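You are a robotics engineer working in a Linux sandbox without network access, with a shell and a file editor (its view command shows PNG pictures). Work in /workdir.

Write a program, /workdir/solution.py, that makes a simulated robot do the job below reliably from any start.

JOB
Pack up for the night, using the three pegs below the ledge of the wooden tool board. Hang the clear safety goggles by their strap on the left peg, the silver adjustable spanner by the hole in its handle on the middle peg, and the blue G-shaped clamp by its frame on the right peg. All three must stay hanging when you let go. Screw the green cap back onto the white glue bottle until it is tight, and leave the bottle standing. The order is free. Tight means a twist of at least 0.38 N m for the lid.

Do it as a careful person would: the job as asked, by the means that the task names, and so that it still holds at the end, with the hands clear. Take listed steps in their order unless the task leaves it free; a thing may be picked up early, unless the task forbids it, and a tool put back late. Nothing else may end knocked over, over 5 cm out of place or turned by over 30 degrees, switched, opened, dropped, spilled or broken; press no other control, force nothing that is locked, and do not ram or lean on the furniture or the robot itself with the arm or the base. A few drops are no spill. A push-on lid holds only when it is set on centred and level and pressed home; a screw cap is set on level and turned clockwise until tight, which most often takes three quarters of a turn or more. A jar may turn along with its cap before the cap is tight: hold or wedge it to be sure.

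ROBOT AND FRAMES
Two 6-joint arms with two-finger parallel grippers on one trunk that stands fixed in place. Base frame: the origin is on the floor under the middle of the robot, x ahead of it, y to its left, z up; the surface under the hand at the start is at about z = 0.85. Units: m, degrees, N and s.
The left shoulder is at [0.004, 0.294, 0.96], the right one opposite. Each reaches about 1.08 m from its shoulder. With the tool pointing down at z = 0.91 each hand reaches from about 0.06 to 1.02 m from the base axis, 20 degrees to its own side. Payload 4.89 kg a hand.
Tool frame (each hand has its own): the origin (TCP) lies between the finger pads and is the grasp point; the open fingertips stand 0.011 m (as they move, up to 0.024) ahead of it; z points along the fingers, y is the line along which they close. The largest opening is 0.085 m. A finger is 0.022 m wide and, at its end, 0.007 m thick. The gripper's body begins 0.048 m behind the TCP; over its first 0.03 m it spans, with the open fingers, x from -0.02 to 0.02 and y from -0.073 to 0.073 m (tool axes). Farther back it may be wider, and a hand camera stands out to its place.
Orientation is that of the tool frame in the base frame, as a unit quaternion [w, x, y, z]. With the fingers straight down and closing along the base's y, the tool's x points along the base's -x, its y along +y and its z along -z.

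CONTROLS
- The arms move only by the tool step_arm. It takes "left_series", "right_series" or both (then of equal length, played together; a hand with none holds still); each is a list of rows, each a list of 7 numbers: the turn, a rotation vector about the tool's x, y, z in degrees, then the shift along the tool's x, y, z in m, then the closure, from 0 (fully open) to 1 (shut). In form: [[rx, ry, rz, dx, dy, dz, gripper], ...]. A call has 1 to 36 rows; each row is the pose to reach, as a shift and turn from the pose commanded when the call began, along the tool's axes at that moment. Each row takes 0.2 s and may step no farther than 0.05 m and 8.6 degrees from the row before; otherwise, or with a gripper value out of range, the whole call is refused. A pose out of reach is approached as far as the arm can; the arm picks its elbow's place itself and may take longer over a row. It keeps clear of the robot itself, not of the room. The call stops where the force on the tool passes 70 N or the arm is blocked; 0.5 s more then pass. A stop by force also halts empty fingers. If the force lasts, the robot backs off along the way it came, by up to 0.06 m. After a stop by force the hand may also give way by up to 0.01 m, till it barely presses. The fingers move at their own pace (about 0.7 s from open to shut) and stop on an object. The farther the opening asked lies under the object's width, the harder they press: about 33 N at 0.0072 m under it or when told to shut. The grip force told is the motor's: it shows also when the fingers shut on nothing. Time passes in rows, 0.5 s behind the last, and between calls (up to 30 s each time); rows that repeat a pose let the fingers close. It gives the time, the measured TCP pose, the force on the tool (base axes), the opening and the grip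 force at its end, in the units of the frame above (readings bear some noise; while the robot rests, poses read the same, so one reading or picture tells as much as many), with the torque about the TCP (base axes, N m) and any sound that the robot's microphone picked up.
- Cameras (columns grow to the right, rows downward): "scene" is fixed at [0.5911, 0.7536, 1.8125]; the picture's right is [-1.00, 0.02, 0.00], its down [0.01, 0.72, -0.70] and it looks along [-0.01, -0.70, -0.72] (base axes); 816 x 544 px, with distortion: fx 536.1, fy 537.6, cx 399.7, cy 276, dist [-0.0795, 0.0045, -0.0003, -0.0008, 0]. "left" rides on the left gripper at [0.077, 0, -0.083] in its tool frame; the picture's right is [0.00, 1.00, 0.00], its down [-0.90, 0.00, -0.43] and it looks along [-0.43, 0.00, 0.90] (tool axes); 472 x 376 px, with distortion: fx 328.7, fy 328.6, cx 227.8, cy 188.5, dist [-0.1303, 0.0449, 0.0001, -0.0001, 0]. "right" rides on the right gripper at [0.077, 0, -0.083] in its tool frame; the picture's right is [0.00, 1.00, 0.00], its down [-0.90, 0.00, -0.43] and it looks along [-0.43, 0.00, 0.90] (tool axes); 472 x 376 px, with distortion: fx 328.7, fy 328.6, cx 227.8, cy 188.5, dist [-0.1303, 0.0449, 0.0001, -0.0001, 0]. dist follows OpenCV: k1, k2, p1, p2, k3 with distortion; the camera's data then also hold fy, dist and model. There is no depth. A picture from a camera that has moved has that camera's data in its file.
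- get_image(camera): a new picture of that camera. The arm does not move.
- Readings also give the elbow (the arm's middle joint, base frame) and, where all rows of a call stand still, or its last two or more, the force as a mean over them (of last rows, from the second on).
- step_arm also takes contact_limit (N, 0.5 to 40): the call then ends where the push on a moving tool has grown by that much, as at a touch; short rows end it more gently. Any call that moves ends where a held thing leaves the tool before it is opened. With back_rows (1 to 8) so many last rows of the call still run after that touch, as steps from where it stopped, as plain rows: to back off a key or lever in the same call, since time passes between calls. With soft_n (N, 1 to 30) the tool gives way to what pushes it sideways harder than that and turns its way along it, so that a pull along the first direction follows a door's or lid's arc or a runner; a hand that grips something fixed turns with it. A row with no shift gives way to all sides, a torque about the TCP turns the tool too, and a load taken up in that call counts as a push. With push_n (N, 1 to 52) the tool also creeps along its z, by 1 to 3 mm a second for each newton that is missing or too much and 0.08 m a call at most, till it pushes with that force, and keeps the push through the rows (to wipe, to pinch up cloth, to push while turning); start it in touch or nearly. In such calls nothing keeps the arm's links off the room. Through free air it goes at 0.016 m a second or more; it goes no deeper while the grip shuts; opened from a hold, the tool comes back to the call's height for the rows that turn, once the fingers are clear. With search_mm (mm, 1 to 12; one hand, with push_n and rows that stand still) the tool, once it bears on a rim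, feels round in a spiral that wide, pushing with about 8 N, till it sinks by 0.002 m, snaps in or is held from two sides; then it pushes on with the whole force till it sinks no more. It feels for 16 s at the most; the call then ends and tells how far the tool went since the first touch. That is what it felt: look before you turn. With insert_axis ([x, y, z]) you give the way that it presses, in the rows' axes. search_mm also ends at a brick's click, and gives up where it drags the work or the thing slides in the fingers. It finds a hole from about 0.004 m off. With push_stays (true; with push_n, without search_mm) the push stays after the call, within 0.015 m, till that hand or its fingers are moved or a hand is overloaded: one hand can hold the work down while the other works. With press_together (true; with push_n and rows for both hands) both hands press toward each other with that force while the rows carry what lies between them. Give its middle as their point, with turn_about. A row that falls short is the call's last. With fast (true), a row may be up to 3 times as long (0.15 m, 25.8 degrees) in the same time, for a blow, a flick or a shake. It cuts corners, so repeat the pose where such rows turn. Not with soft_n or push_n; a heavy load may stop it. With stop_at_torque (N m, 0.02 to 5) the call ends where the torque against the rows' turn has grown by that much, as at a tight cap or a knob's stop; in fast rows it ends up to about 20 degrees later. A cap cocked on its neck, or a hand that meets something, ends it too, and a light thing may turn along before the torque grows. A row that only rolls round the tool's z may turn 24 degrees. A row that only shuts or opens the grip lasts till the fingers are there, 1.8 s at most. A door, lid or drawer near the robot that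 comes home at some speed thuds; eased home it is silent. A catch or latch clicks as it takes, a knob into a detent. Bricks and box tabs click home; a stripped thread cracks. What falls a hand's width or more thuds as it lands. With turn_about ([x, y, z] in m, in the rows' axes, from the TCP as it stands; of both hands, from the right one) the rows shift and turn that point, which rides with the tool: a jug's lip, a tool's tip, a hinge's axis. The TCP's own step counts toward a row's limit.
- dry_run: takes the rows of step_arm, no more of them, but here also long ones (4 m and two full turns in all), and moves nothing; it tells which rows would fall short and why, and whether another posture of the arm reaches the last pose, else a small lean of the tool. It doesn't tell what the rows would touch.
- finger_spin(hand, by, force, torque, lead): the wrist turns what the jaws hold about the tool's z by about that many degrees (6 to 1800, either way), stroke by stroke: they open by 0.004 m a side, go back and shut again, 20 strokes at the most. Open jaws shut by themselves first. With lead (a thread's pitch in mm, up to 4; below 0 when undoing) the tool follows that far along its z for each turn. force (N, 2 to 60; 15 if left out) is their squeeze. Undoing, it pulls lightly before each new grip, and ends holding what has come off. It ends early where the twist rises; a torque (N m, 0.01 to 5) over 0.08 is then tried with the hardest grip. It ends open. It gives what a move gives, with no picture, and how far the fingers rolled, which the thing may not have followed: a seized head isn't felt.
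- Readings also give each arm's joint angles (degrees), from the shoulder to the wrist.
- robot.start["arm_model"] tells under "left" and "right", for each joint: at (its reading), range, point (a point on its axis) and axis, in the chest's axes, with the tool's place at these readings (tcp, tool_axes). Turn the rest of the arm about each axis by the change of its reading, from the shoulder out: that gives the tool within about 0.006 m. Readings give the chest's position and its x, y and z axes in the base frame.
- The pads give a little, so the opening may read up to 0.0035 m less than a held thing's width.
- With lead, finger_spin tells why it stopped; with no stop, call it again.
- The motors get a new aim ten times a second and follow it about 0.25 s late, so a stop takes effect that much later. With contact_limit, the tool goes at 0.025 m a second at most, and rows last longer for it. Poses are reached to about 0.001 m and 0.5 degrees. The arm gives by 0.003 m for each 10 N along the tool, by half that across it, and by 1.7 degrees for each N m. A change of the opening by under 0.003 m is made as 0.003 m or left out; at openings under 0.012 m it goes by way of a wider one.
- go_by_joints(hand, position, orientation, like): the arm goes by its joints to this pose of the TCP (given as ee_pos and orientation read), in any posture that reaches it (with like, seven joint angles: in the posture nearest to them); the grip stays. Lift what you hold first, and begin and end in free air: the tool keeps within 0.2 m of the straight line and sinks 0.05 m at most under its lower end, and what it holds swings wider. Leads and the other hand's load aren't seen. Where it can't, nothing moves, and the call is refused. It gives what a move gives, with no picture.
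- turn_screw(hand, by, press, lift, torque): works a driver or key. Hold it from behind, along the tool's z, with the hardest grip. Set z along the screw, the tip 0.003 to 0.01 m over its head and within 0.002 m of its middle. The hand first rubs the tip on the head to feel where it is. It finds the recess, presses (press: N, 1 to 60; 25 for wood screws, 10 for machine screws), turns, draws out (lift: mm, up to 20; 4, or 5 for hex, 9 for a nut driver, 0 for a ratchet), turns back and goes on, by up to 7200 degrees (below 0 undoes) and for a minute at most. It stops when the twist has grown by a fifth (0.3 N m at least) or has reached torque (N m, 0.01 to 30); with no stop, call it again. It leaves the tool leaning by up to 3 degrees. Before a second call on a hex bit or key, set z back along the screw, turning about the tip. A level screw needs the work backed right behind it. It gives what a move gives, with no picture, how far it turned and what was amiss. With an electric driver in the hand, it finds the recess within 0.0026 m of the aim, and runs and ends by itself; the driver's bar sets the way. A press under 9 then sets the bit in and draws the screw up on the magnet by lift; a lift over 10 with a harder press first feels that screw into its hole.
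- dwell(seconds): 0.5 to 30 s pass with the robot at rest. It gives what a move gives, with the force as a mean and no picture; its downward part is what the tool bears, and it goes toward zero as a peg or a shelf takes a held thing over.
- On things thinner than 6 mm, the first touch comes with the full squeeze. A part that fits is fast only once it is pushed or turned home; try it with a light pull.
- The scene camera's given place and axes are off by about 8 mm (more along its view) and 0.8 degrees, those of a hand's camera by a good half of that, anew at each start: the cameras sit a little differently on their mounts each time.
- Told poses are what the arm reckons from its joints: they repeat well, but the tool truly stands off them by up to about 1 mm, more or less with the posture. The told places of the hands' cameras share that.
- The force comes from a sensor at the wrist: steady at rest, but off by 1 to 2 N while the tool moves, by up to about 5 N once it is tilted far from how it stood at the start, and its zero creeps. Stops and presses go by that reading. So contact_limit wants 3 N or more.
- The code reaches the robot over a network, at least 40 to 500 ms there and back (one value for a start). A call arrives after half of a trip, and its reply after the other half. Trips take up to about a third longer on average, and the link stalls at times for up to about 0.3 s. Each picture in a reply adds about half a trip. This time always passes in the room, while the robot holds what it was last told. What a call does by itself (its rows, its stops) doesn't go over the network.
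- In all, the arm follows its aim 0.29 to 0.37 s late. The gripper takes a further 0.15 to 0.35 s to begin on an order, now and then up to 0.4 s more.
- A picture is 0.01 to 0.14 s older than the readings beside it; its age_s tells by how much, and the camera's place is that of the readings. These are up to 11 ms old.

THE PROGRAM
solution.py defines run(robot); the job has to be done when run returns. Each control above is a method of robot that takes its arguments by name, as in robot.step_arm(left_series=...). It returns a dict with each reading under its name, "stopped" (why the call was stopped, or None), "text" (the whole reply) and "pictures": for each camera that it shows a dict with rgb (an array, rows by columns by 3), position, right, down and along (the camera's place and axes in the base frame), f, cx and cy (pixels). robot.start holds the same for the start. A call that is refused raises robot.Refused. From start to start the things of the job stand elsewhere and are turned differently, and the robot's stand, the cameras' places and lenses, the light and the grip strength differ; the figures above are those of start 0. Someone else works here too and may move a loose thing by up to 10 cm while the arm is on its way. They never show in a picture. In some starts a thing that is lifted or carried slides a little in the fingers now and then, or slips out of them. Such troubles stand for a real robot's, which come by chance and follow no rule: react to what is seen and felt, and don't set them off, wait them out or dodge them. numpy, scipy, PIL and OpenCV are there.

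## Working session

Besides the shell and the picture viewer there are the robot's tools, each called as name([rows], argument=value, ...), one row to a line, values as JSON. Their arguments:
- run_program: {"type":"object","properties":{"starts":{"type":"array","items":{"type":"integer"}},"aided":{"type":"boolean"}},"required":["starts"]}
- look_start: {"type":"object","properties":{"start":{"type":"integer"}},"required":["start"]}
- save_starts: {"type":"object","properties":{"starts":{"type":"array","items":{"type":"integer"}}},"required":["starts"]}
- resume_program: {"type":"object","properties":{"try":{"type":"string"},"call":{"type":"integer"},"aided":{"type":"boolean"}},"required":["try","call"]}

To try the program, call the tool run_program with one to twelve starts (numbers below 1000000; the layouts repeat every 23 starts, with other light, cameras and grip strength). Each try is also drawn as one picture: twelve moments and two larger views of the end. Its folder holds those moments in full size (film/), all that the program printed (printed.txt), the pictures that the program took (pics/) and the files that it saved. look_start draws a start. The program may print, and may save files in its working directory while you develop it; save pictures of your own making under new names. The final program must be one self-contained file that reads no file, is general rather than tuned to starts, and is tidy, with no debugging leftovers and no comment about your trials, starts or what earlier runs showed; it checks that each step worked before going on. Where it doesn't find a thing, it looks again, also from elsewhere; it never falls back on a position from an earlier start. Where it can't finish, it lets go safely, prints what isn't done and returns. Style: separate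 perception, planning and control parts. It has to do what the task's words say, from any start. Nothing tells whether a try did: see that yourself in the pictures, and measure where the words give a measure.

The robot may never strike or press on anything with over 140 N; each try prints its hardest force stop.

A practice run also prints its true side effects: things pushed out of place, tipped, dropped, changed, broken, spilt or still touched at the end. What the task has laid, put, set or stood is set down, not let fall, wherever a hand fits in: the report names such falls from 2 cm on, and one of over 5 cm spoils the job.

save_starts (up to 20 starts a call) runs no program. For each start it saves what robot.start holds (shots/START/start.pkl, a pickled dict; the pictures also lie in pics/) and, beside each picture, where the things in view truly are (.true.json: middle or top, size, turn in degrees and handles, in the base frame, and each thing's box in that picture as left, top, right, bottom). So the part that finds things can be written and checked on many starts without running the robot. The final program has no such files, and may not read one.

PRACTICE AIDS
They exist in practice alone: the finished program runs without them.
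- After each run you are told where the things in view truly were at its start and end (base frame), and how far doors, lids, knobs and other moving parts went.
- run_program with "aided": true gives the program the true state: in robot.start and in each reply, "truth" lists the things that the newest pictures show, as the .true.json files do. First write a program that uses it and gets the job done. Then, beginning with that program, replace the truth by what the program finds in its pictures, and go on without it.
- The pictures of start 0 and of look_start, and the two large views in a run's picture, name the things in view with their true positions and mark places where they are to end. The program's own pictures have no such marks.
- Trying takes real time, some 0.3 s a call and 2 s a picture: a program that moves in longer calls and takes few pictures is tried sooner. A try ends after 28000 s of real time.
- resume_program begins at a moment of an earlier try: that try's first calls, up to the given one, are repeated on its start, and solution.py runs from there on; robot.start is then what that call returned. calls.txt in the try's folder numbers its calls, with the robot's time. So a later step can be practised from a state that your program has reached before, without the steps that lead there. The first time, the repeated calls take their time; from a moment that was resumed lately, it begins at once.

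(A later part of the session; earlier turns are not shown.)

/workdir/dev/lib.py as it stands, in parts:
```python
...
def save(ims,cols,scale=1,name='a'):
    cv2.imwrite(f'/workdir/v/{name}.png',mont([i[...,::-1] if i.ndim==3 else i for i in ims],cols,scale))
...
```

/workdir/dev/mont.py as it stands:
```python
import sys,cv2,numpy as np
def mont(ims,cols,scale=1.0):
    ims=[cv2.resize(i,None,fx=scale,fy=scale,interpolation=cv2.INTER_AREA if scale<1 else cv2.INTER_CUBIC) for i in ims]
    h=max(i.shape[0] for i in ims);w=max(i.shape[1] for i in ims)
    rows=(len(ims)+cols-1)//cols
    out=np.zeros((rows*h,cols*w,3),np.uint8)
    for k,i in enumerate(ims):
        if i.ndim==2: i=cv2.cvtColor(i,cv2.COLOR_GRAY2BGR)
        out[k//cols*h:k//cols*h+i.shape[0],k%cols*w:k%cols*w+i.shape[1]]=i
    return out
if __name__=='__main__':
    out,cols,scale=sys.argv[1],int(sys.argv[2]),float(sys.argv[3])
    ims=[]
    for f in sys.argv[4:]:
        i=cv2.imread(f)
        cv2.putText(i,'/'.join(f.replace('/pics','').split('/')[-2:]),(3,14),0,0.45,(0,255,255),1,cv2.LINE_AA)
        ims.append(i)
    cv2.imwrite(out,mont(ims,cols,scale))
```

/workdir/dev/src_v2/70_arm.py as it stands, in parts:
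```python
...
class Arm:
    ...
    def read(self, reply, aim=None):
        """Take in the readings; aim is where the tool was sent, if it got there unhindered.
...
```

```bash
cd /workdir && cmp solution.py dev/final_v3.py && echo same && wc -l solution.py && cat dev/lib.py | head -40 && ls runs | tail -15 && ls runs/046_start1659/pics | tail -8 && ls runs/046_start1683/pics | tail -8
```

```text
same
1931 solution.py
import glob,pickle,sys,json,os,time
sys.path.insert(0,'/workdir/dev')
from mont import mont
for f in sorted(glob.glob('/workdir/src/[0-9]*.py')): exec(compile(open(f).read(),f,'exec'))
np.set_printoptions(precision=4,suppress=True,linewidth=200)
def load(path):
    r=pickle.load(open(path,'rb'));return View(list(r['pictures'].values())[0],r.get('mount',np.eye(4)))
SURV=[0,1,2,3,5,7,9,10,14,16,17,22]
def truth(s):
    out={}
    for c in ('scene','left','right'):
        for o in json.load(open(f'/workdir/shots/{s%23}/pics/000_{c}.true.json'))['things']: out[o['name']]=o
    return out
def save(ims,cols,scale=1,name='a'):
    cv2.imwrite(f'/workdir/v/{name}.png',mont([i[...,::-1] if i.ndim==3 else i for i in ims],cols,scale))
CAL=pickle.load(open('/workdir/dev/calib006.pkl','rb'))
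def sviews(s,kind='b',hands=HANDS):
    out=[]
    for h in hands:
        for f in sorted(glob.glob(f'/workdir/runs/006_start{s}/{h}_{kind}?.pkl')):
            v=load(f);v.mount=CAL[(s,h)][0];out.append(v)
    return out
def true_pose(t,name):
    if name=='cap':
        o=t.get('lid');return None if o is None or o['centre'][2]>0.87 else pose(p=[*o['centre'][:2],0.85])
    o=t[{'spanner':'adjustable spanner','clamp':'g clamp','goggles':'safety goggles','bottle':'glue bottle'}[name]]
    O=pose(rot(Z,o['yaw']),[*o['centre'][:2],0.85])
    return O@{'spanner':pose(rot(Z,180),[-0.093,0,0.005]),'clamp':pose(p=[0.0685,0.0105,0.01]),'goggles':pose(rot(Z,90),[0,0.07,0.01]),'bottle':np.eye(4)}[name]
def err(T,G):
    if G is None: return '-'
    D=inverse(G)@T;return '%5.1f %5.1f %5.1f %6.1f'%(*(D[:3,3]*1000),np.degrees(np.arctan2(D[1,0],D[0,0])))
def room_shift(s):
    st=pickle.load(open(f'/workdir/shots/{s%23}/start.pkl','rb'));t=truth(s)
    for n,y in (('left',.25),('middle',0),('right',-.25)):
        if n+' peg' in t:
            m=t[n+' peg'].get('top',t[n+' peg'].get('centre'));return round(m[0]-1.01,2),round(m[1]-y,2)
    if 'lid' in t and t['lid']['centre'][2]<0.87: return round(t['lid']['centre'][0]-0.33,2),round(t['lid']['centre'][1]+0.2,2)
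    return {4:(0,0)}.get(s%23,(0,0))
def rv(run,k):
    """recorded view k of a run"""
043_start814
044_start1324
045_start1324
046_start1611
046_start1635
046_start1659
046_start1683
046_start1707
046_start1731
046_start1755
046_start1779
046_start1803
046_start1827
046_start1851
046_start1875
265_right.json
265_right.png
270_right.json
270_right.png
275_right.json
275_right.png
300_right.json
300_right.png
227_right.json
227_right.png
232_right.json
232_right.png
237_right.json
237_right.png
269_right.json
269_right.png
```

```bash
cd /workdir && python3 -c "
exec(open('dev/lib.py').read())
ims=[]
for s in (1659,1683):
    fs=sorted(glob.glob(f'runs/046_start{s}/pics/*_right.png'))[-1:]
    for f in fs: ims.append(cv2.imread(f)[...,::-1])
    fs=sorted(glob.glob(f'runs/046_start{s}/film/*'))
    print(fs[-3:])
save(ims,2,1.5)
"; cat runs/046_start1659/printed.txt; cat runs/046_start1683/printed.txt
```

```text
['runs/046_start1659/film/09_408s.png', 'runs/046_start1659/film/10_505s.png', 'runs/046_start1659/film/11_594s.png']
['runs/046_start1683/film/09_377s.png', 'runs/046_start1683/film/10_445s.png', 'runs/046_start1683/film/11_537s.png']
The cap is tightened to 0.58 N m.
Done.
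The cap is tightened to 0.58 N m.
Done.
```

View /workdir/v/a.png

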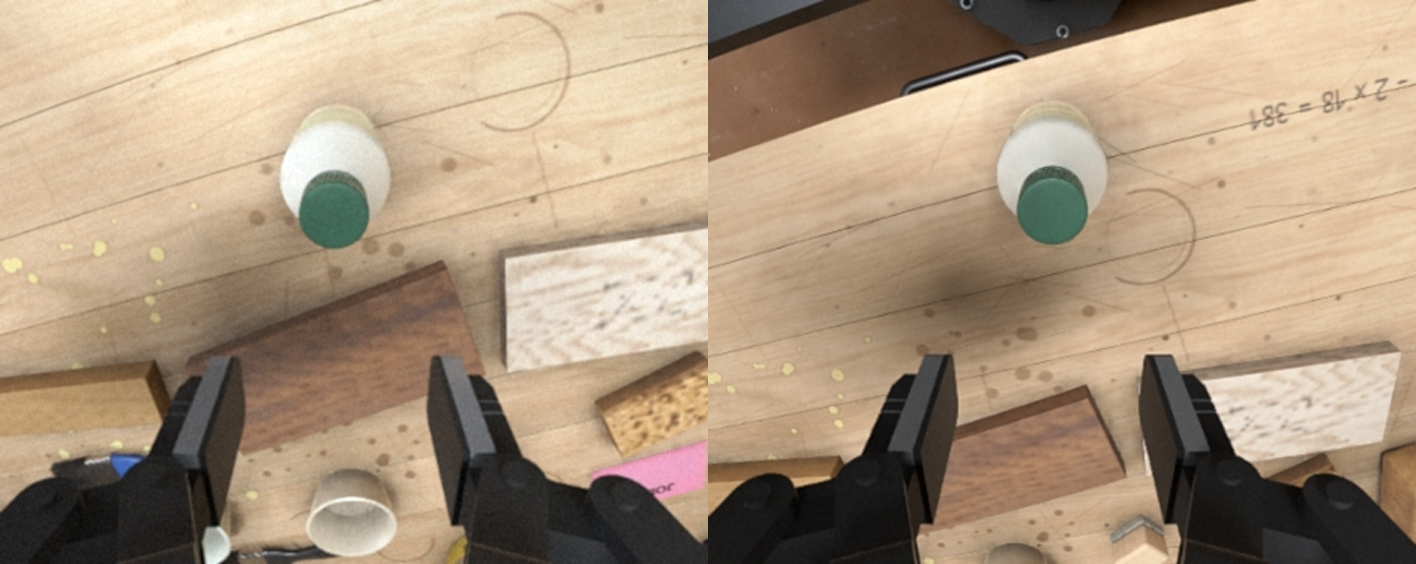

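run_program(starts=[1899,1923,1947,1971,1995,2019,2043,2067,2091,2115,2139])

```text
start 1899: the program ran to its end; ended at 531 s after 221 calls; force stops 0; side effects: none; picture: runs/047_start1899/film.png
truly, at the start (base frame, m): g clamp middle [0.421, -0.412, 0.863], turned 122.0 degrees; right peg top [1.01, -0.3, 1.229], turned -90.0 degrees; adjustable spanner middle [0.447, -0.078, 0.858], turned -90.0 degrees; middle peg top [1.01, -0.05, 1.229], turned -90.0 degrees; safety goggles middle [0.4, 0.249, 0.887], turned -20.0 degrees; left peg top [1.01, 0.2, 1.229], turned -90.0 degrees; glue bottle middle [0.337, -0.08, 0.934], turned 56.0 degrees; lid middle [0.33, -0.25, 0.858], turned -90.0 degrees
truly, at the end (base frame, m): g clamp middle [1.008, -0.306, 1.154], turned -98.0 degrees; right peg top [1.01, -0.3, 1.229], turned -90.0 degrees; adjustable spanner middle [0.999, -0.05, 1.132], turned -159.0 degrees; middle peg top [1.01, -0.05, 1.229], turned -90.0 degrees; safety goggles middle [1.004, 0.199, 1.151], turned -99.0 degrees; left peg top [1.01, 0.2, 1.229], turned -90.0 degrees; glue bottle middle [0.338, -0.082, 0.934], turned 56.0 degrees; drill guard middle [0.652, 0.702, 1.189], turned to 0.0 degrees (shut 0.0, open 100.0); drill feed lever middle [0.724, 0.622, 1.376], turned to -0.0 degrees (shut 0.0, open 100.0); drill quill middle [0.7, 0.7, 1.284], slid to -0.0 (shut 0.0, open 0.06); drill chuck middle [0.7, 0.7, 1.192], turned to 0.0 degrees (shut 0.0, open 360.0); oak rail middle [0.57, -0.5, 0.865], turned -97.0 degrees; dowelled rail middle [0.62, 0.33, 0.87], turned -90.0 degrees; lid middle [0.338, -0.082, 1.014], turned 11.0 degrees; walnut offcut middle [0.38, 0.52, 0.862], turned -90.0 degrees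; walnut board middle [0.6, -0.24, 0.861], turned -82.0 degrees
truly, parts that move: right dowel slides from 0 (shut) to 14 (open) mm: 0 at the start, 0 to 0 on the way, 0 at the end; left dowel slides from 0 (shut) to 14 (open) mm: 0 at the start, 0 to 0 on the way, 0 at the end; drill guard turns from 0 (shut) to 100 (open) degrees: 0 at the start, 0 to 0 on the way, 0 at the end; drill feed lever turns from 0 (shut) to 100 (open) degrees: -0 at the start, -0 to -0 on the way, -0 at the end; drill chuck turns from 0 (shut) to 360 (open) degrees: 0 at the start, 0 to 0 on the way, 0 at the end; drill quill slides from 0 (shut) to 60 (open) mm: -0 at the start, -0 to -0 on the way, -0 at the end; left bench drawer slides from 0 (shut) to 360 (open) mm: 0 at the start, 0 to 0 on the way, 0 at the end; middle bench drawer slides from 0 (shut) to 360 (open) mm: 0 at the start, 0 to 0 on the way, 0 at the end
The cap is tightened to 0.55 N m.
Done.

start 1923: the program ran to its end; ended at 525 s after 237 calls; force stops 0; side effects: none; picture: runs/047_start1923/film.png
truly, at the start (base frame, m): g clamp middle [0.398, -0.405, 0.863], turned -20.0 degrees; right peg top [1.01, -0.2, 1.229], turned -90.0 degrees; adjustable spanner middle [0.43, -0.02, 0.858], turned -90.0 degrees; middle peg top [1.01, 0.05, 1.229], turned -90.0 degrees; safety goggles middle [0.349, 0.249, 0.887], turned 40.0 degrees; left peg top [1.01, 0.3, 1.229], turned -90.0 degrees; glue bottle middle [0.356, -0.033, 0.934], turned 3.0 degrees; lid middle [0.33, -0.15, 0.858], turned -90.0 degrees
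truly, at the end (base frame, m): g clamp middle [1.013, -0.205, 1.154], turned -99.0 degrees; right peg top [1.01, -0.2, 1.229], turned -90.0 degrees; adjustable spanner middle [0.999, 0.05, 1.132], turned -106.0 degrees; middle peg top [1.01, 0.05, 1.229], turned -90.0 degrees; safety goggles middle [1.003, 0.299, 1.151], turned -98.0 degrees; left peg top [1.01, 0.3, 1.229], turned -90.0 degrees; right dowel middle [0.62, 0.36, 0.898], slid to 0.0 (shut 0.0, open 0.014); left dowel middle [0.62, 0.5, 0.898], slid to 0.0 (shut 0.0, open 0.014); oak rail middle [0.57, -0.4, 0.865], turned -97.0 degrees; dowelled rail middle [0.62, 0.43, 0.87], turned -90.0 degrees; glue brush middle [0.67, -0.38, 0.857], turned -90.0 degrees; wood shaving middle [0.54, -0.6, 0.852], turned -128.0 degrees
truly, parts that move: right dowel slides from 0 (shut) to 14 (open) mm: 0 at the start, 0 to 0 on the way, 0 at the end; left dowel slides from 0 (shut) to 14 (open) mm: 0 at the start, 0 to 0 on the way, 0 at the end; middle bench drawer slides from 0 (shut) to 360 (open) mm: 0 at the start, 0 to 0 on the way, 0 at the end
The cap is tightened to 0.54 N m.
Done.

start 1947: the program ran to its end; ended at 414 s after 203 calls; force stops 0; side effects: none; picture: runs/047_start1947/film.png
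truly, at the start (base frame, m): g clamp middle [0.356, -0.391, 0.863], turned 106.0 degrees; right peg top [0.96, -0.25, 1.229], turned -90.0 degrees; adjustable spanner middle [0.348, -0.026, 0.858], turned 43.0 degrees; middle peg top [0.96, 0.0, 1.229], turned -90.0 degrees; safety goggles middle [0.324, 0.248, 0.887], turned -70.0 degrees; left peg top [0.96, 0.25, 1.229], turned -90.0 degrees; glue bottle middle [0.43, -0.21, 0.934], turned -90.0 degrees; lid middle [0.28, -0.2, 0.858], turned -90.0 degrees
truly, at the end (base frame, m): g clamp middle [0.956, -0.255, 1.154], turned -98.0 degrees; right peg top [0.96, -0.25, 1.229], turned -90.0 degrees; safety goggles middle [0.957, 0.248, 1.151], turned -90.0 degrees; left peg top [0.96, 0.25, 1.229], turned -90.0 degrees; glue bottle middle [0.43, -0.21, 0.934], turned -90.0 degrees; lid middle [0.43, -0.21, 1.014], turned -30.0 degrees; drill feed lever middle [0.674, 0.672, 1.376], turned to -0.0 degrees (shut 0.0, open 100.0); oak rail middle [0.52, -0.45, 0.865], turned -97.0 degrees; dowelled rail middle [0.57, 0.38, 0.87], turned -90.0 degrees; drill guard middle [0.602, 0.752, 1.189], turned to 0.0 degrees (shut 0.0, open 100.0); glue brush middle [0.62, -0.43, 0.857], turned -90.0 degrees; glue pot middle [0.7, -0.39, 0.873], turned -90.0 degrees; walnut board middle [0.55, -0.19, 0.861], turned -82.0 degrees; wooden mallet middle [0.7, 0.36, 0.88], turned -87.0 degrees
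truly, parts that move: right dowel slides from 0 (shut) to 14 (open) mm: 0 at the start, 0 to 0 on the way, 0 at the end; left dowel slides from 0 (shut) to 14 (open) mm: 0 at the start, 0 to 0 on the way, 0 at the end; left bench drawer slides from 0 (shut) to 360 (open) mm: 0 at the start, 0 to 0 on the way, 0 at the end; middle bench drawer slides from 0 (shut) to 360 (open) mm: 0 at the start, 0 to 0 on the way, 0 at the end; drill feed lever turns from 0 (shut) to 100 (open) degrees: -0 at the start, -0 to -0 on the way, -0 at the end; drill guard turns from 0 (shut) to 100 (open) degrees: 0 at the start, 0 to 0 on the way, 0 at the end
The cap is tightened to 0.56 N m.
Done.

start 1971: the program ran to its end; ended at 420 s after 218 calls; force stops 0; side effects: none; picture: runs/047_start1971/film.png
truly, at the start (base frame, m): g clamp middle [0.389, -0.427, 0.863], turned 69.0 degrees; right peg top [1.06, -0.3, 1.229], turned -90.0 degrees; adjustable spanner middle [0.402, -0.123, 0.858], turned 27.0 degrees; middle peg top [1.06, -0.05, 1.229], turned -90.0 degrees; safety goggles middle [0.373, 0.11, 0.887], turned -100.0 degrees; left peg top [1.06, 0.2, 1.229], turned -90.0 degrees; glue bottle middle [0.53, -0.26, 0.934], turned -90.0 degrees; lid middle [0.38, -0.25, 0.858], turned -90.0 degrees
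truly, at the end (base frame, m): g clamp middle [1.055, -0.306, 1.154], turned -100.0 degrees; right peg top [1.06, -0.3, 1.229], turned -90.0 degrees; adjustable spanner middle [1.05, -0.048, 1.132], turned 138.0 degrees; middle peg top [1.06, -0.05, 1.229], turned -90.0 degrees; safety goggles middle [1.051, 0.201, 1.151], turned -102.0 degrees; left peg top [1.06, 0.2, 1.229], turned -90.0 degrees; glue bottle middle [0.529, -0.26, 0.934], turned -90.0 degrees; lid middle [0.529, -0.26, 1.014], turned -33.0 degrees; drill guard middle [0.702, 0.702, 1.189], turned to 0.0 degrees (shut 0.0, open 100.0); drill feed lever middle [0.774, 0.622, 1.376], turned to -0.0 degrees (shut 0.0, open 100.0); walnut offcut middle [0.43, 0.52, 0.862], turned -90.0 degrees; ash offcut middle [0.365, 0.49, 0.862], turned -60.0 degrees; oak rail middle [0.62, -0.5, 0.865], turned -97.0 degrees; drill quill middle [0.75, 0.7, 1.284], slid to -0.0 (shut 0.0, open 0.06); drill chuck middle [0.75, 0.7, 1.192], turned to 0.0 degrees (shut 0.0, open 360.0); dowelled rail middle [0.67, 0.33, 0.87], turned -90.0 degrees
truly, parts that move: right dowel slides from 0 (shut) to 14 (open) mm: 0 at the start, 0 to 0 on the way, 0 at the end; left dowel slides from 0 (shut) to 14 (open) mm: 0 at the start, 0 to 0 on the way, 0 at the end; drill feed lever turns from 0 (shut) to 100 (open) degrees: -0 at the start, -0 to -0 on the way, -0 at the end; drill guard turns from 0 (shut) to 100 (open) degrees: 0 at the start, 0 to 0 on the way, 0 at the end; drill chuck turns from 0 (shut) to 360 (open) degrees: 0 at the start, 0 to 0 on the way, 0 at the end; drill quill slides from 0 (shut) to 60 (open) mm: -0 at the start, -0 to -0 on the way, -0 at the end; middle bench drawer slides from 0 (shut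) to 360 (open) mm: 0 at the start, 0 to 0 on the way, 0 at the end
The cap is tightened to 0.54 N m.
Done.

start 1995: the program ran to its end; ended at 513 s after 245 calls; force stops 0; side effects: none; picture: runs/047_start1995/film.png
truly, at the start (base frame, m): g clamp middle [0.468, -0.26, 0.863], turned 87.0 degrees; right peg top [1.06, -0.2, 1.229], turned -90.0 degrees; adjustable spanner middle [0.455, 0.0, 0.858], turned -90.0 degrees; middle peg top [1.06, 0.05, 1.229], turned -90.0 degrees; safety goggles middle [0.412, 0.319, 0.887], turned 53.0 degrees; left peg top [1.06, 0.3, 1.229], turned -90.0 degrees; glue bottle middle [0.531, -0.052, 0.934], turned -176.0 degrees; lid middle [0.38, -0.15, 0.858], turned -90.0 degrees
truly, at the end (base frame, m): g clamp middle [1.057, -0.206, 1.154], turned -98.0 degrees; right peg top [1.06, -0.2, 1.229], turned -90.0 degrees; adjustable spanner middle [1.048, 0.051, 1.132], turned 173.0 degrees; middle peg top [1.06, 0.05, 1.229], turned -90.0 degrees; safety goggles middle [1.027, 0.299, 1.154], turned -95.0 degrees; left peg top [1.06, 0.3, 1.229], turned -90.0 degrees; glue bottle middle [0.53, -0.098, 0.934], turned -176.0 degrees; lid middle [0.53, -0.098, 1.014], turned -69.0 degrees; right dowel middle [0.67, 0.36, 0.898], slid to 0.0 (shut 0.0, open 0.014); oak rail middle [0.62, -0.4, 0.865], turned -97.0 degrees; left dowel middle [0.67, 0.5, 0.898], slid to 0.0 (shut 0.0, open 0.014); dowelled rail middle [0.67, 0.43, 0.87], turned -90.0 degrees; glue brush middle [0.72, -0.38, 0.857], turned -90.0 degrees; wood shaving middle [0.59, -0.6, 0.852], turned -128.0 degrees
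truly, parts that move: right dowel slides from 0 (shut) to 14 (open) mm: 0 at the start, 0 to 0 on the way, 0 at the end; left dowel slides from 0 (shut) to 14 (open) mm: 0 at the start, 0 to 0 on the way, 0 at the end; drill feed lever turns from 0 (shut) to 100 (open) degrees: -0 at the start, -0 to -0 on the way, -0 at the end
Setback: the cap slipped out of the fingers.
The cap is tightened to 0.57 N m.
Done.

start 2019: the program ran to its end; ended at 457 s after 249 calls; force stops 0; side effects: none; picture: runs/047_start2019/film.png
truly, at the start (base frame, m): g clamp middle [0.351, -0.459, 0.863], turned -48.0 degrees; right peg top [1.01, -0.3, 1.229], turned -90.0 degrees; adjustable spanner middle [0.408, -0.088, 0.858], turned 36.0 degrees; middle peg top [1.01, -0.05, 1.229], turned -90.0 degrees; safety goggles middle [0.338, 0.156, 0.887], turned -174.0 degrees; left peg top [1.01, 0.2, 1.229], turned -90.0 degrees; glue bottle middle [0.428, -0.256, 0.934], turned -106.0 degrees
truly, at the end (base frame, m): g clamp middle [1.011, -0.307, 1.154], turned -92.0 degrees; right peg top [1.01, -0.3, 1.229], turned -90.0 degrees; adjustable spanner middle [0.997, -0.049, 1.132], turned 175.0 degrees; middle peg top [1.01, -0.05, 1.229], turned -90.0 degrees; safety goggles middle [1.007, 0.199, 1.15], turned -89.0 degrees; left peg top [1.01, 0.2, 1.229], turned -90.0 degrees; glue bottle middle [0.457, -0.259, 0.934], turned -106.0 degrees; lid middle [0.457, -0.259, 1.014], turned -121.0 degrees; drill guard middle [0.652, 0.702, 1.189], turned to 0.0 degrees (shut 0.0, open 100.0); drill feed lever middle [0.724, 0.622, 1.376], turned to -0.0 degrees (shut 0.0, open 100.0); drill quill middle [0.7, 0.7, 1.284], slid to -0.0 (shut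 0.0, open 0.06); drill chuck middle [0.7, 0.7, 1.192], turned to 0.0 degrees (shut 0.0, open 360.0); oak rail middle [0.57, -0.5, 0.865], turned -97.0 degrees; dowelled rail middle [0.62, 0.33, 0.87], turned -90.0 degrees; walnut offcut middle [0.38, 0.52, 0.862], turned -90.0 degrees; walnut block middle [0.48, 0.58, 0.867], turned -96.0 degrees
truly, parts that move: right dowel slides from 0 (shut) to 14 (open) mm: 0 at the start, 0 to 0 on the way, 0 at the end; left dowel slides from 0 (shut) to 14 (open) mm: 0 at the start, 0 to 0 on the way, 0 at the end; drill guard turns from 0 (shut) to 100 (open) degrees: 0 at the start, 0 to 0 on the way, 0 at the end; drill feed lever turns from 0 (shut) to 100 (open) degrees: -0 at the start, -0 to -0 on the way, -0 at the end; drill chuck turns from 0 (shut) to 360 (open) degrees: 0 at the start, 0 to 0 on the way, 0 at the end; drill quill slides from 0 (shut) to 60 (open) mm: -0 at the start, -0 to -0 on the way, -0 at the end; middle bench drawer slides from 0 (shut) to 360 (open) mm: 0 at the start, 0 to 0 on the way, 0 at the end; left bench drawer slides from 0 (shut) to 360 (open) mm: 0 at the start, 0 to 0 on the way, 0 at the end
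Setback: the spanner slipped out of the fingers.
The cap is tightened to 0.56 N m.
Done.

start 2043: the program ran to its end; ended at 417 s after 202 calls; force stops 0; side effects: none; picture: runs/047_start2043/film.png
truly, at the start (base frame, m): g clamp middle [0.36, -0.321, 0.863], turned 27.0 degrees; right peg top [1.01, -0.2, 1.229], turned -90.0 degrees; adjustable spanner middle [0.376, 0.05, 0.858], turned -72.0 degrees; middle peg top [1.01, 0.05, 1.229], turned -90.0 degrees; safety goggles middle [0.35, 0.324, 0.887], turned -121.0 degrees; left peg top [1.01, 0.3, 1.229], turned -90.0 degrees; glue bottle middle [0.473, -0.11, 0.934], turned 158.0 degrees; lid middle [0.33, -0.15, 0.858], turned -90.0 degrees
truly, at the end (base frame, m): g clamp middle [1.004, -0.206, 1.154], turned -104.0 degrees; right peg top [1.01, -0.2, 1.229], turned -90.0 degrees; adjustable spanner middle [0.996, 0.051, 1.132], turned -180.0 degrees; middle peg top [1.01, 0.05, 1.229], turned -90.0 degrees; safety goggles middle [1.002, 0.3, 1.151], turned -97.0 degrees; left peg top [1.01, 0.3, 1.229], turned -90.0 degrees; glue bottle middle [0.472, -0.11, 0.934], turned 157.0 degrees; lid middle [0.472, -0.11, 1.014], turned -29.0 degrees; right dowel middle [0.62, 0.36, 0.898], slid to 0.0 (shut 0.0, open 0.014); left dowel middle [0.62, 0.5, 0.898], slid to 0.0 (shut 0.0, open 0.014); oak rail middle [0.57, -0.4, 0.865], turned -97.0 degrees; dowelled rail middle [0.62, 0.43, 0.87], turned -90.0 degrees; glue brush middle [0.67, -0.38, 0.857], turned -90.0 degrees; drill stop button middle [0.635, 0.784, 1.325], slid to -0.0 (shut 0.0, open 0.004); drill feed lever middle [0.724, 0.722, 1.376], turned to -0.0 degrees (shut 0.0, open 100.0); wood shaving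 middle [0.54, -0.6, 0.852], turned -128.0 degrees
truly, parts that move: right dowel slides from 0 (shut) to 14 (open) mm: 0 at the start, 0 to 0 on the way, 0 at the end; left dowel slides from 0 (shut) to 14 (open) mm: 0 at the start, 0 to 0 on the way, 0 at the end; drill feed lever turns from 0 (shut) to 100 (open) degrees: -0 at the start, -0 to -0 on the way, -0 at the end; drill stop button slides from 0 (shut) to 4 (open) mm: -0 at the start, -0 to -0 on the way, -0 at the end; drill guard turns from 0 (shut) to 100 (open) degrees: 0 at the start, 0 to 0 on the way, 0 at the end
The cap is tightened to 0.55 N m.
Done.

start 2067: the program ran to its end; ended at 563 s after 264 calls; force stops 0; side effects: none; picture: runs/047_start2067/film.png
truly, at the start (base frame, m): g clamp middle [0.388, -0.282, 0.863], turned -163.0 degrees; adjustable spanner middle [0.453, 0.034, 0.858], turned 1.0 degrees; safety goggles middle [0.417, 0.253, 0.887], turned 87.0 degrees; glue bottle middle [0.497, -0.099, 0.934], turned 40.0 degrees
truly, at the end (base frame, m): g clamp middle [1.058, -0.206, 1.154], turned -104.0 degrees; adjustable spanner middle [1.045, 0.052, 1.132], turned 169.0 degrees; middle peg top [1.06, 0.05, 1.229], turned -90.0 degrees; safety goggles middle [1.052, 0.3, 1.151], turned -96.0 degrees; glue bottle middle [0.499, -0.1, 0.934], turned 41.0 degrees; lid middle [0.499, -0.1, 1.014], turned 58.0 degrees; right dowel middle [0.67, 0.36, 0.898], slid to 0.0 (shut 0.0, open 0.014); oak rail middle [0.62, -0.4, 0.865], turned -97.0 degrees; left dowel middle [0.67, 0.5, 0.898], slid to 0.0 (shut 0.0, open 0.014); dowelled rail middle [0.67, 0.43, 0.87], turned -90.0 degrees; ash offcut middle [0.365, 0.59, 0.862], turned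 -60.0 degrees; walnut offcut middle [0.43, 0.62, 0.862], turned -90.0 degrees; drill stop button middle [0.684, 0.784, 1.325], slid to -0.0 (shut 0.0, open 0.004); glue brush middle [0.72, -0.38, 0.857], turned -90.0 degrees; wood shaving middle [0.59, -0.6, 0.852], turned -128.0 degrees
truly, parts that move: right dowel slides from 0 (shut) to 14 (open) mm: 0 at the start, 0 to 0 on the way, 0 at the end; left dowel slides from 0 (shut) to 14 (open) mm: 0 at the start, 0 to 0 on the way, 0 at the end; drill stop button slides from 0 (shut) to 4 (open) mm: -0 at the start, -0 to -0 on the way, -0 at the end; middle bench drawer slides from 0 (shut) to 360 (open) mm: 0 at the start, 0 to 0 on the way, 0 at the end; drill feed lever turns from 0 (shut) to 100 (open) degrees: -0 at the start, -0 to -0 on the way, -0 at the end; drill guard turns from 0 (shut) to 100 (open) degrees: 0 at the start, 0 to 0 on the way, 0 at the end
Setback: row 1 steps farther than a row can; nothing moved.
Setback: the cap does not get tight.
The cap is tightened to 0.48 N m.
Done.

start 2091: the program ran to its end; ended at 425 s after 222 calls; force stops 0; side effects: none; picture: runs/047_start2091/film.png
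truly, at the start (base frame, m): g clamp middle [0.337, -0.354, 0.863], turned 155.0 degrees; right peg top [1.01, -0.25, 1.229], turned -90.0 degrees; adjustable spanner middle [0.447, -0.008, 0.858], turned -66.0 degrees; middle peg top [1.01, 0.0, 1.229], turned -90.0 degrees; safety goggles middle [0.411, 0.253, 0.887], turned -14.0 degrees; left peg top [1.01, 0.25, 1.229], turned -90.0 degrees; glue bottle middle [0.396, -0.192, 0.934], turned -179.0 degrees
truly, at the end (base frame, m): g clamp middle [1.009, -0.256, 1.154], turned -98.0 degrees; right peg top [1.01, -0.25, 1.229], turned -90.0 degrees; adjustable spanner middle [1.0, 0.001, 1.132], turned 170.0 degrees; middle peg top [1.01, 0.0, 1.229], turned -90.0 degrees; safety goggles middle [1.002, 0.25, 1.151], turned -98.0 degrees; left peg top [1.01, 0.25, 1.229], turned -90.0 degrees; glue bottle middle [0.441, -0.191, 0.934], turned 176.0 degrees; lid middle [0.441, -0.191, 1.014], turned -116.0 degrees; right dowel middle [0.62, 0.31, 0.898], slid to 0.0 (shut 0.0, open 0.014); oak rail middle [0.57, -0.45, 0.865], turned -97.0 degrees; drill feed lever middle [0.724, 0.672, 1.376], turned to -0.0 degrees (shut 0.0, open 100.0); dowelled rail middle [0.62, 0.38, 0.87], turned -90.0 degrees; glue brush middle [0.67, -0.43, 0.857], turned -90.0 degrees; walnut board middle [0.6, -0.19, 0.861], turned -82.0 degrees
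truly, parts that move: right dowel slides from 0 (shut) to 14 (open) mm: 0 at the start, 0 to 0 on the way, 0 at the end; left dowel slides from 0 (shut) to 14 (open) mm: 0 at the start, 0 to 0 on the way, 0 at the end; drill feed lever turns from 0 (shut) to 100 (open) degrees: -0 at the start, -0 to -0 on the way, -0 at the end; middle bench drawer slides from 0 (shut) to 360 (open) mm: 0 at the start, 0 to 0 on the way, 0 at the end; right bench drawer slides from 0 (shut) to 360 (open) mm: 0 at the start, 0 to 0 on the way, 0 at the end
The cap is tightened to 0.56 N m.
Done.

start 2115: the program ran to its end; ended at 441 s after 228 calls; force stops 0; side effects: none; picture: runs/047_start2115/film.png
truly, at the start (base frame, m): g clamp middle [0.327, -0.345, 0.863], turned 7.0 degrees; right peg top [0.96, -0.3, 1.229], turned -90.0 degrees; adjustable spanner middle [0.378, -0.095, 0.858], turned -89.0 degrees; middle peg top [0.96, -0.05, 1.229], turned -90.0 degrees; safety goggles middle [0.31, 0.266, 0.887], turned 57.0 degrees; left peg top [0.96, 0.2, 1.229], turned -90.0 degrees; glue bottle middle [0.258, -0.137, 0.934], turned -68.0 degrees; lid middle [0.28, -0.25, 0.858], turned -90.0 degrees
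truly, at the end (base frame, m): g clamp middle [0.954, -0.306, 1.154], turned -104.0 degrees; right peg top [0.96, -0.3, 1.229], turned -90.0 degrees; adjustable spanner middle [0.951, -0.048, 1.132], turned 129.0 degrees; middle peg top [0.96, -0.05, 1.229], turned -90.0 degrees; safety goggles middle [0.951, 0.201, 1.151], turned -105.0 degrees; left peg top [0.96, 0.2, 1.229], turned -90.0 degrees; glue bottle middle [0.258, -0.137, 0.934], turned -69.0 degrees; drill feed lever middle [0.674, 0.622, 1.376], turned to -0.0 degrees (shut 0.0, open 100.0); drill guard middle [0.602, 0.702, 1.189], turned to 0.0 degrees (shut 0.0, open 100.0); drill quill middle [0.65, 0.7, 1.284], slid to -0.0 (shut 0.0, open 0.06); drill chuck middle [0.65, 0.7, 1.192], turned to 0.0 degrees (shut 0.0, open 360.0); oak rail middle [0.52, -0.5, 0.865], turned -97.0 degrees; lid middle [0.258, -0.137, 1.014], turned 165.0 degrees; walnut board middle [0.55, -0.24, 0.861], turned -82.0 degrees; glue brush middle [0.62, -0.48, 0.857], turned -90.0 degrees; walnut block middle [0.43, 0.58, 0.867], turned -96.0 degrees
truly, parts that move: right dowel slides from 0 (shut) to 14 (open) mm: 0 at the start, 0 to 0 on the way, 0 at the end; drill feed lever turns from 0 (shut) to 100 (open) degrees: -0 at the start, -0 to -0 on the way, -0 at the end; left dowel slides from 0 (shut) to 14 (open) mm: 0 at the start, 0 to 0 on the way, 0 at the end; drill guard turns from 0 (shut) to 100 (open) degrees: 0 at the start, 0 to 0 on the way, 0 at the end; drill chuck turns from 0 (shut) to 360 (open) degrees: 0 at the start, 0 to 0 on the way, 0 at the end; drill quill slides from 0 (shut) to 60 (open) mm: -0 at the start, -0 to -0 on the way, -0 at the end; left bench drawer slides from 0 (shut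) to 360 (open) mm: 0 at the start, 0 to 0 on the way, 0 at the end; middle bench drawer slides from 0 (shut) to 360 (open) mm: 0 at the start, 0 to 0 on the way, 0 at the end
The cap is tightened to 0.56 N m.
Done.

start 2139: the program ran to its end; ended at 436 s after 206 calls; force stops 0; side effects: none; picture: runs/047_start2139/film.png
truly, at the start (base frame, m): g clamp middle [0.372, -0.392, 0.863], turned -3.0 degrees; right peg top [1.01, -0.2, 1.229], turned -90.0 degrees; adjustable spanner middle [0.34, -0.013, 0.858], turned -9.0 degrees; middle peg top [1.01, 0.05, 1.229], turned -90.0 degrees; safety goggles middle [0.344, 0.216, 0.887], turned -92.0 degrees; left peg top [1.01, 0.3, 1.229], turned -90.0 degrees; glue bottle middle [0.439, -0.282, 0.934], turned -25.0 degrees; lid middle [0.33, -0.15, 0.858], turned -90.0 degrees
truly, at the end (base frame, m): g clamp middle [1.006, -0.206, 1.154], turned -108.0 degrees; right peg top [1.01, -0.2, 1.229], turned -90.0 degrees; adjustable spanner middle [0.996, 0.05, 1.132], turned -162.0 degrees; middle peg top [1.01, 0.05, 1.229], turned -90.0 degrees; safety goggles middle [1.002, 0.299, 1.151], turned -98.0 degrees; left peg top [1.01, 0.3, 1.229], turned -90.0 degrees; glue bottle middle [0.439, -0.282, 0.934], turned -25.0 degrees; lid middle [0.439, -0.282, 1.014], turned 83.0 degrees; oak rail middle [0.57, -0.4, 0.865], turned -97.0 degrees; dowelled rail middle [0.62, 0.43, 0.87], turned -90.0 degrees; glue brush middle [0.67, -0.38, 0.857], turned -90.0 degrees; drill feed lever middle [0.724, 0.722, 1.376], turned to -0.0 degrees (shut 0.0, open 100.0); wood shaving middle [0.54, -0.6, 0.852], turned -128.0 degrees; drill guard middle [0.652, 0.802, 1.189], turned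 to 0.0 degrees (shut 0.0, open 100.0); walnut offcut middle [0.38, 0.62, 0.862], turned -90.0 degrees
truly, parts that move: right dowel slides from 0 (shut) to 14 (open) mm: 0 at the start, 0 to 0 on the way, 0 at the end; left dowel slides from 0 (shut) to 14 (open) mm: 0 at the start, 0 to 0 on the way, 0 at the end; drill feed lever turns from 0 (shut) to 100 (open) degrees: -0 at the start, -0 to -0 on the way, -0 at the end; drill stop button slides from 0 (shut) to 4 (open) mm: -0 at the start, -0 to -0 on the way, -0 at the end; drill guard turns from 0 (shut) to 100 (open) degrees: 0 at the start, 0 to 0 on the way, 0 at the end; middle bench drawer slides from 0 (shut) to 360 (open) mm: 0 at the start, 0 to 0 on the way, 0 at the end; drill chuck turns from 0 (shut) to 360 (open) degrees: 0 at the start, 0 to 0 on the way, 0 at the end; drill quill slides from 0 (shut) to 60 (open) mm: -0 at the start, -0 to -0 on the way, -0 at the end
The cap is tightened to 0.57 N m.
Done.
```

```bash
cd /workdir && python3 -c "
exec(open('dev/lib.py').read())
ims=[]
f=sorted(glob.glob('runs/047_start1923/pics/*_right.png'))[-1]; print(f); ims.append(cv2.imread(f)[...,::-1])
f=sorted(glob.glob('runs/047_start2067/pics/*_right.png'))[-1]; print(f); ims.append(cv2.imread(f)[...,::-1])
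save(ims,2,1.5)
"; ls runs/047_start2067; ls runs/047_start2067/pics | grep png | tr '\n' ' '; echo; cut -c1-220 runs/047_start2067/calls.txt | tail -90
```

```text
runs/047_start1923/pics/273_right.png
runs/047_start2067/pics/303_right.png
calls.txt
film
film.png
pics
printed.txt
solution.py
000_left.png 000_right.png 000_scene.png 004_left.png 006_left.png 009_left.png 012_left.png 014_left.png 017_left.png 019_left.png 022_left.png 024_left.png 030_right.png 032_right.png 035_right.png 038_right.png 040_right.png 043_right.png 045_right.png 048_right.png 050_right.png 057_left.png 059_left.png 062_left.png 075_left.png 078_left.png 081_left.png 094_left.png 097_left.png 100_left.png 102_left.png 104_left.png 117_left.png 120_left.png 122_left.png 124_left.png 127_left.png 129_left.png 131_left.png 140_left.png 146_right.png 148_right.png 150_right.png 161_right.png 164_right.png 166_right.png 179_right.png 182_right.png 185_right.png 188_right.png 190_right.png 202_right.png 205_right.png 208_right.png 213_right.png 217_right.png 303_right.png 
174 389.9 s get_image
175 392.0 s step_arm
176 393.9 s step_arm
177 396.6 s step_arm
178 397.9 s step_arm
179 398.3 s get_image
180 404.0 s step_arm
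181 405.7 s step_arm
182 407.0 s step_arm
183 407.4 s get_image
184 409.3 s step_arm
185 410.6 s step_arm
186 416.6 s step_arm
187 421.7 s step_arm
188 426.7 s step_arm
189 429.2 s step_arm
190 430.9 s step_arm
191 433.6 s step_arm
192 435.7 s step_arm
193 437.9 s step_arm
194 440.4 s step_arm
195 441.6 s step_arm
196 447.5 s step_arm
197 450.1 s step_arm
198 451.8 s step_arm
199 453.5 s step_arm
200 455.9 s step_arm
201 457.3 s step_arm
202 458.6 s step_arm
203 459.9 s step_arm
204 461.2 s step_arm
205 462.5 s step_arm
206 463.8 s step_arm
207 465.1 s step_arm
208 466.4 s step_arm
209 467.6 s step_arm
210 468.9 s step_arm
211 470.2 s step_arm
212 471.5 s step_arm
213 472.8 s step_arm
214 474.1 s step_arm
215 475.4 s step_arm
216 476.7 s step_arm
217 478.0 s step_arm
218 479.3 s step_arm
219 480.6 s step_arm
220 481.9 s step_arm
221 483.1 s step_arm
222 484.8 s step_arm
223 486.9 s step_arm
224 489.6 s step_arm
225 490.9 s step_arm
226 496.8 s step_arm
227 499.2 s step_arm
228 500.9 s step_arm
229 502.8 s step_arm
230 504.5 s step_arm
231 505.8 s step_arm
232 507.1 s step_arm
233 508.4 s step_arm
234 509.6 s step_arm
235 510.9 s step_arm
236 512.2 s step_arm
237 513.5 s step_arm
238 514.8 s step_arm
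239 516.2 s step_arm
240 517.5 s step_arm
241 518.8 s step_arm
242 520.1 s step_arm
243 521.5 s step_arm
244 522.8 s step_arm
245 524.0 s step_arm
246 525.4 s step_arm
247 526.8 s step_arm
248 528.1 s step_arm
249 529.4 s step_arm
250 530.7 s step_arm
251 532.0 s step_arm
252 533.6 s step_arm
253 535.3 s step_arm
254 537.4 s step_arm
255 539.1 s step_arm
256 540.9 s step_arm
257 544.1 s step_arm
258 547.1 s step_arm
259 550.1 s step_arm
260 555.7 s step_arm
261 558.8 s step_arm
262 559.2 s get_image
263 562.5 s step_arm
```

View /workdir/v/a.png

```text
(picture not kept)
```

View /workdir/runs/047_start1947/film.png

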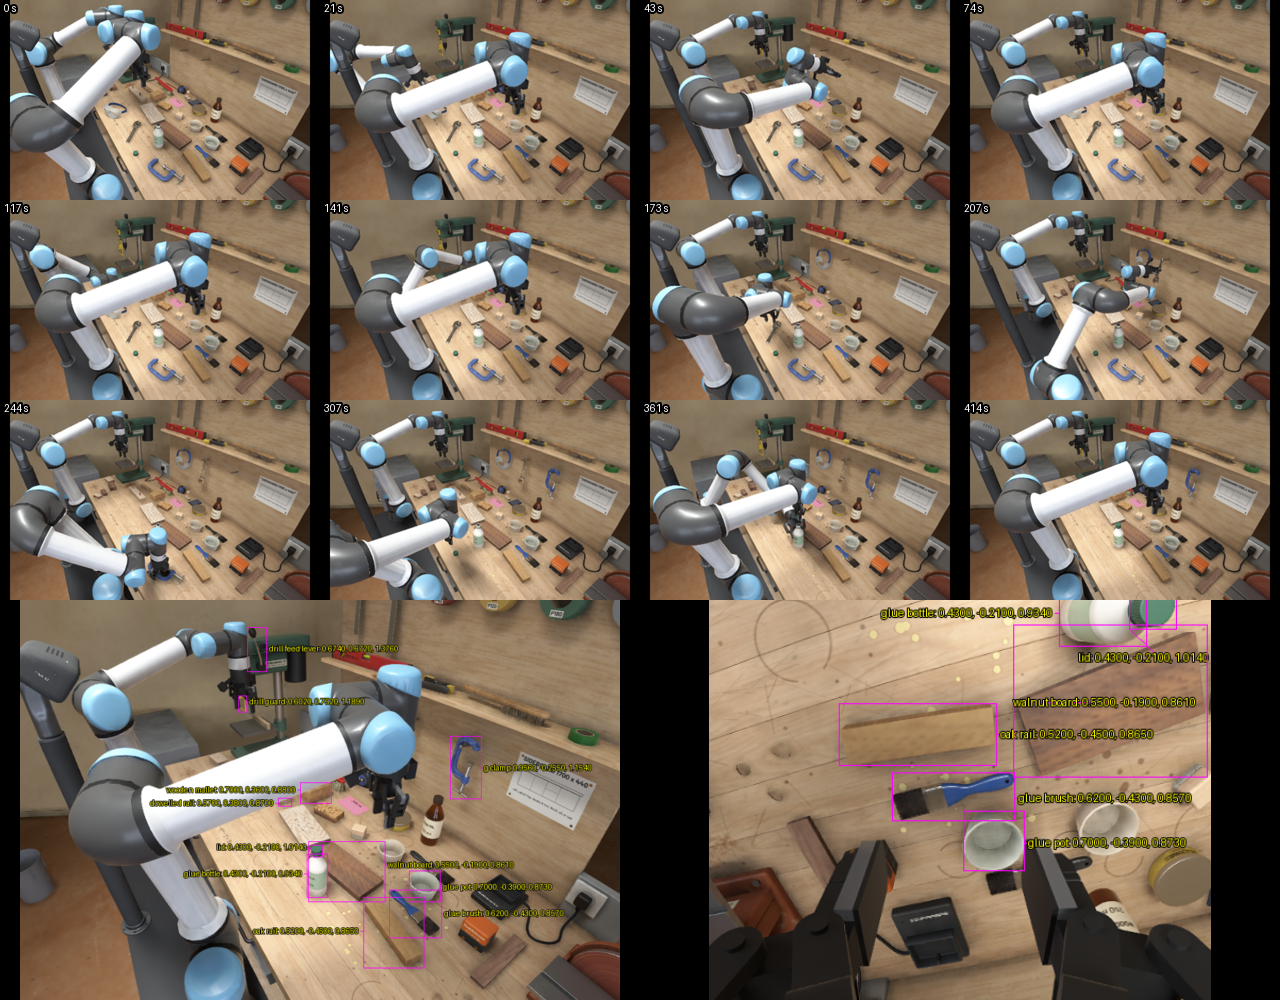

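```bash
cd /workdir && ls src && wc -l src/* && cat dev/build.sh && cat src/*cap*.py
```

```text
10_geometry.py
20_camera.py
30_fit.py
35_shapes.py
38_pegs.py
40_measure.py
50_kinematics.py
60_planning.py
70_arm.py
80_job.py
  114 src/10_geometry.py
  129 src/20_camera.py
  158 src/30_fit.py
  203 src/35_shapes.py
   59 src/38_pegs.py
  106 src/40_measure.py
  117 src/50_kinematics.py
  285 src/60_planning.py
  125 src/70_arm.py
  666 src/80_job.py
 1962 total
#!/bin/bash
cd /workdir
if [ "$1" = final ]; then cat src/*.py | grep -v '# DEV$' > solution.py; else cat src/*.py dev/recorder.py > solution.py; fi
python -m py_compile solution.pycat: 'src/*cap*.py': No such file or directory
```

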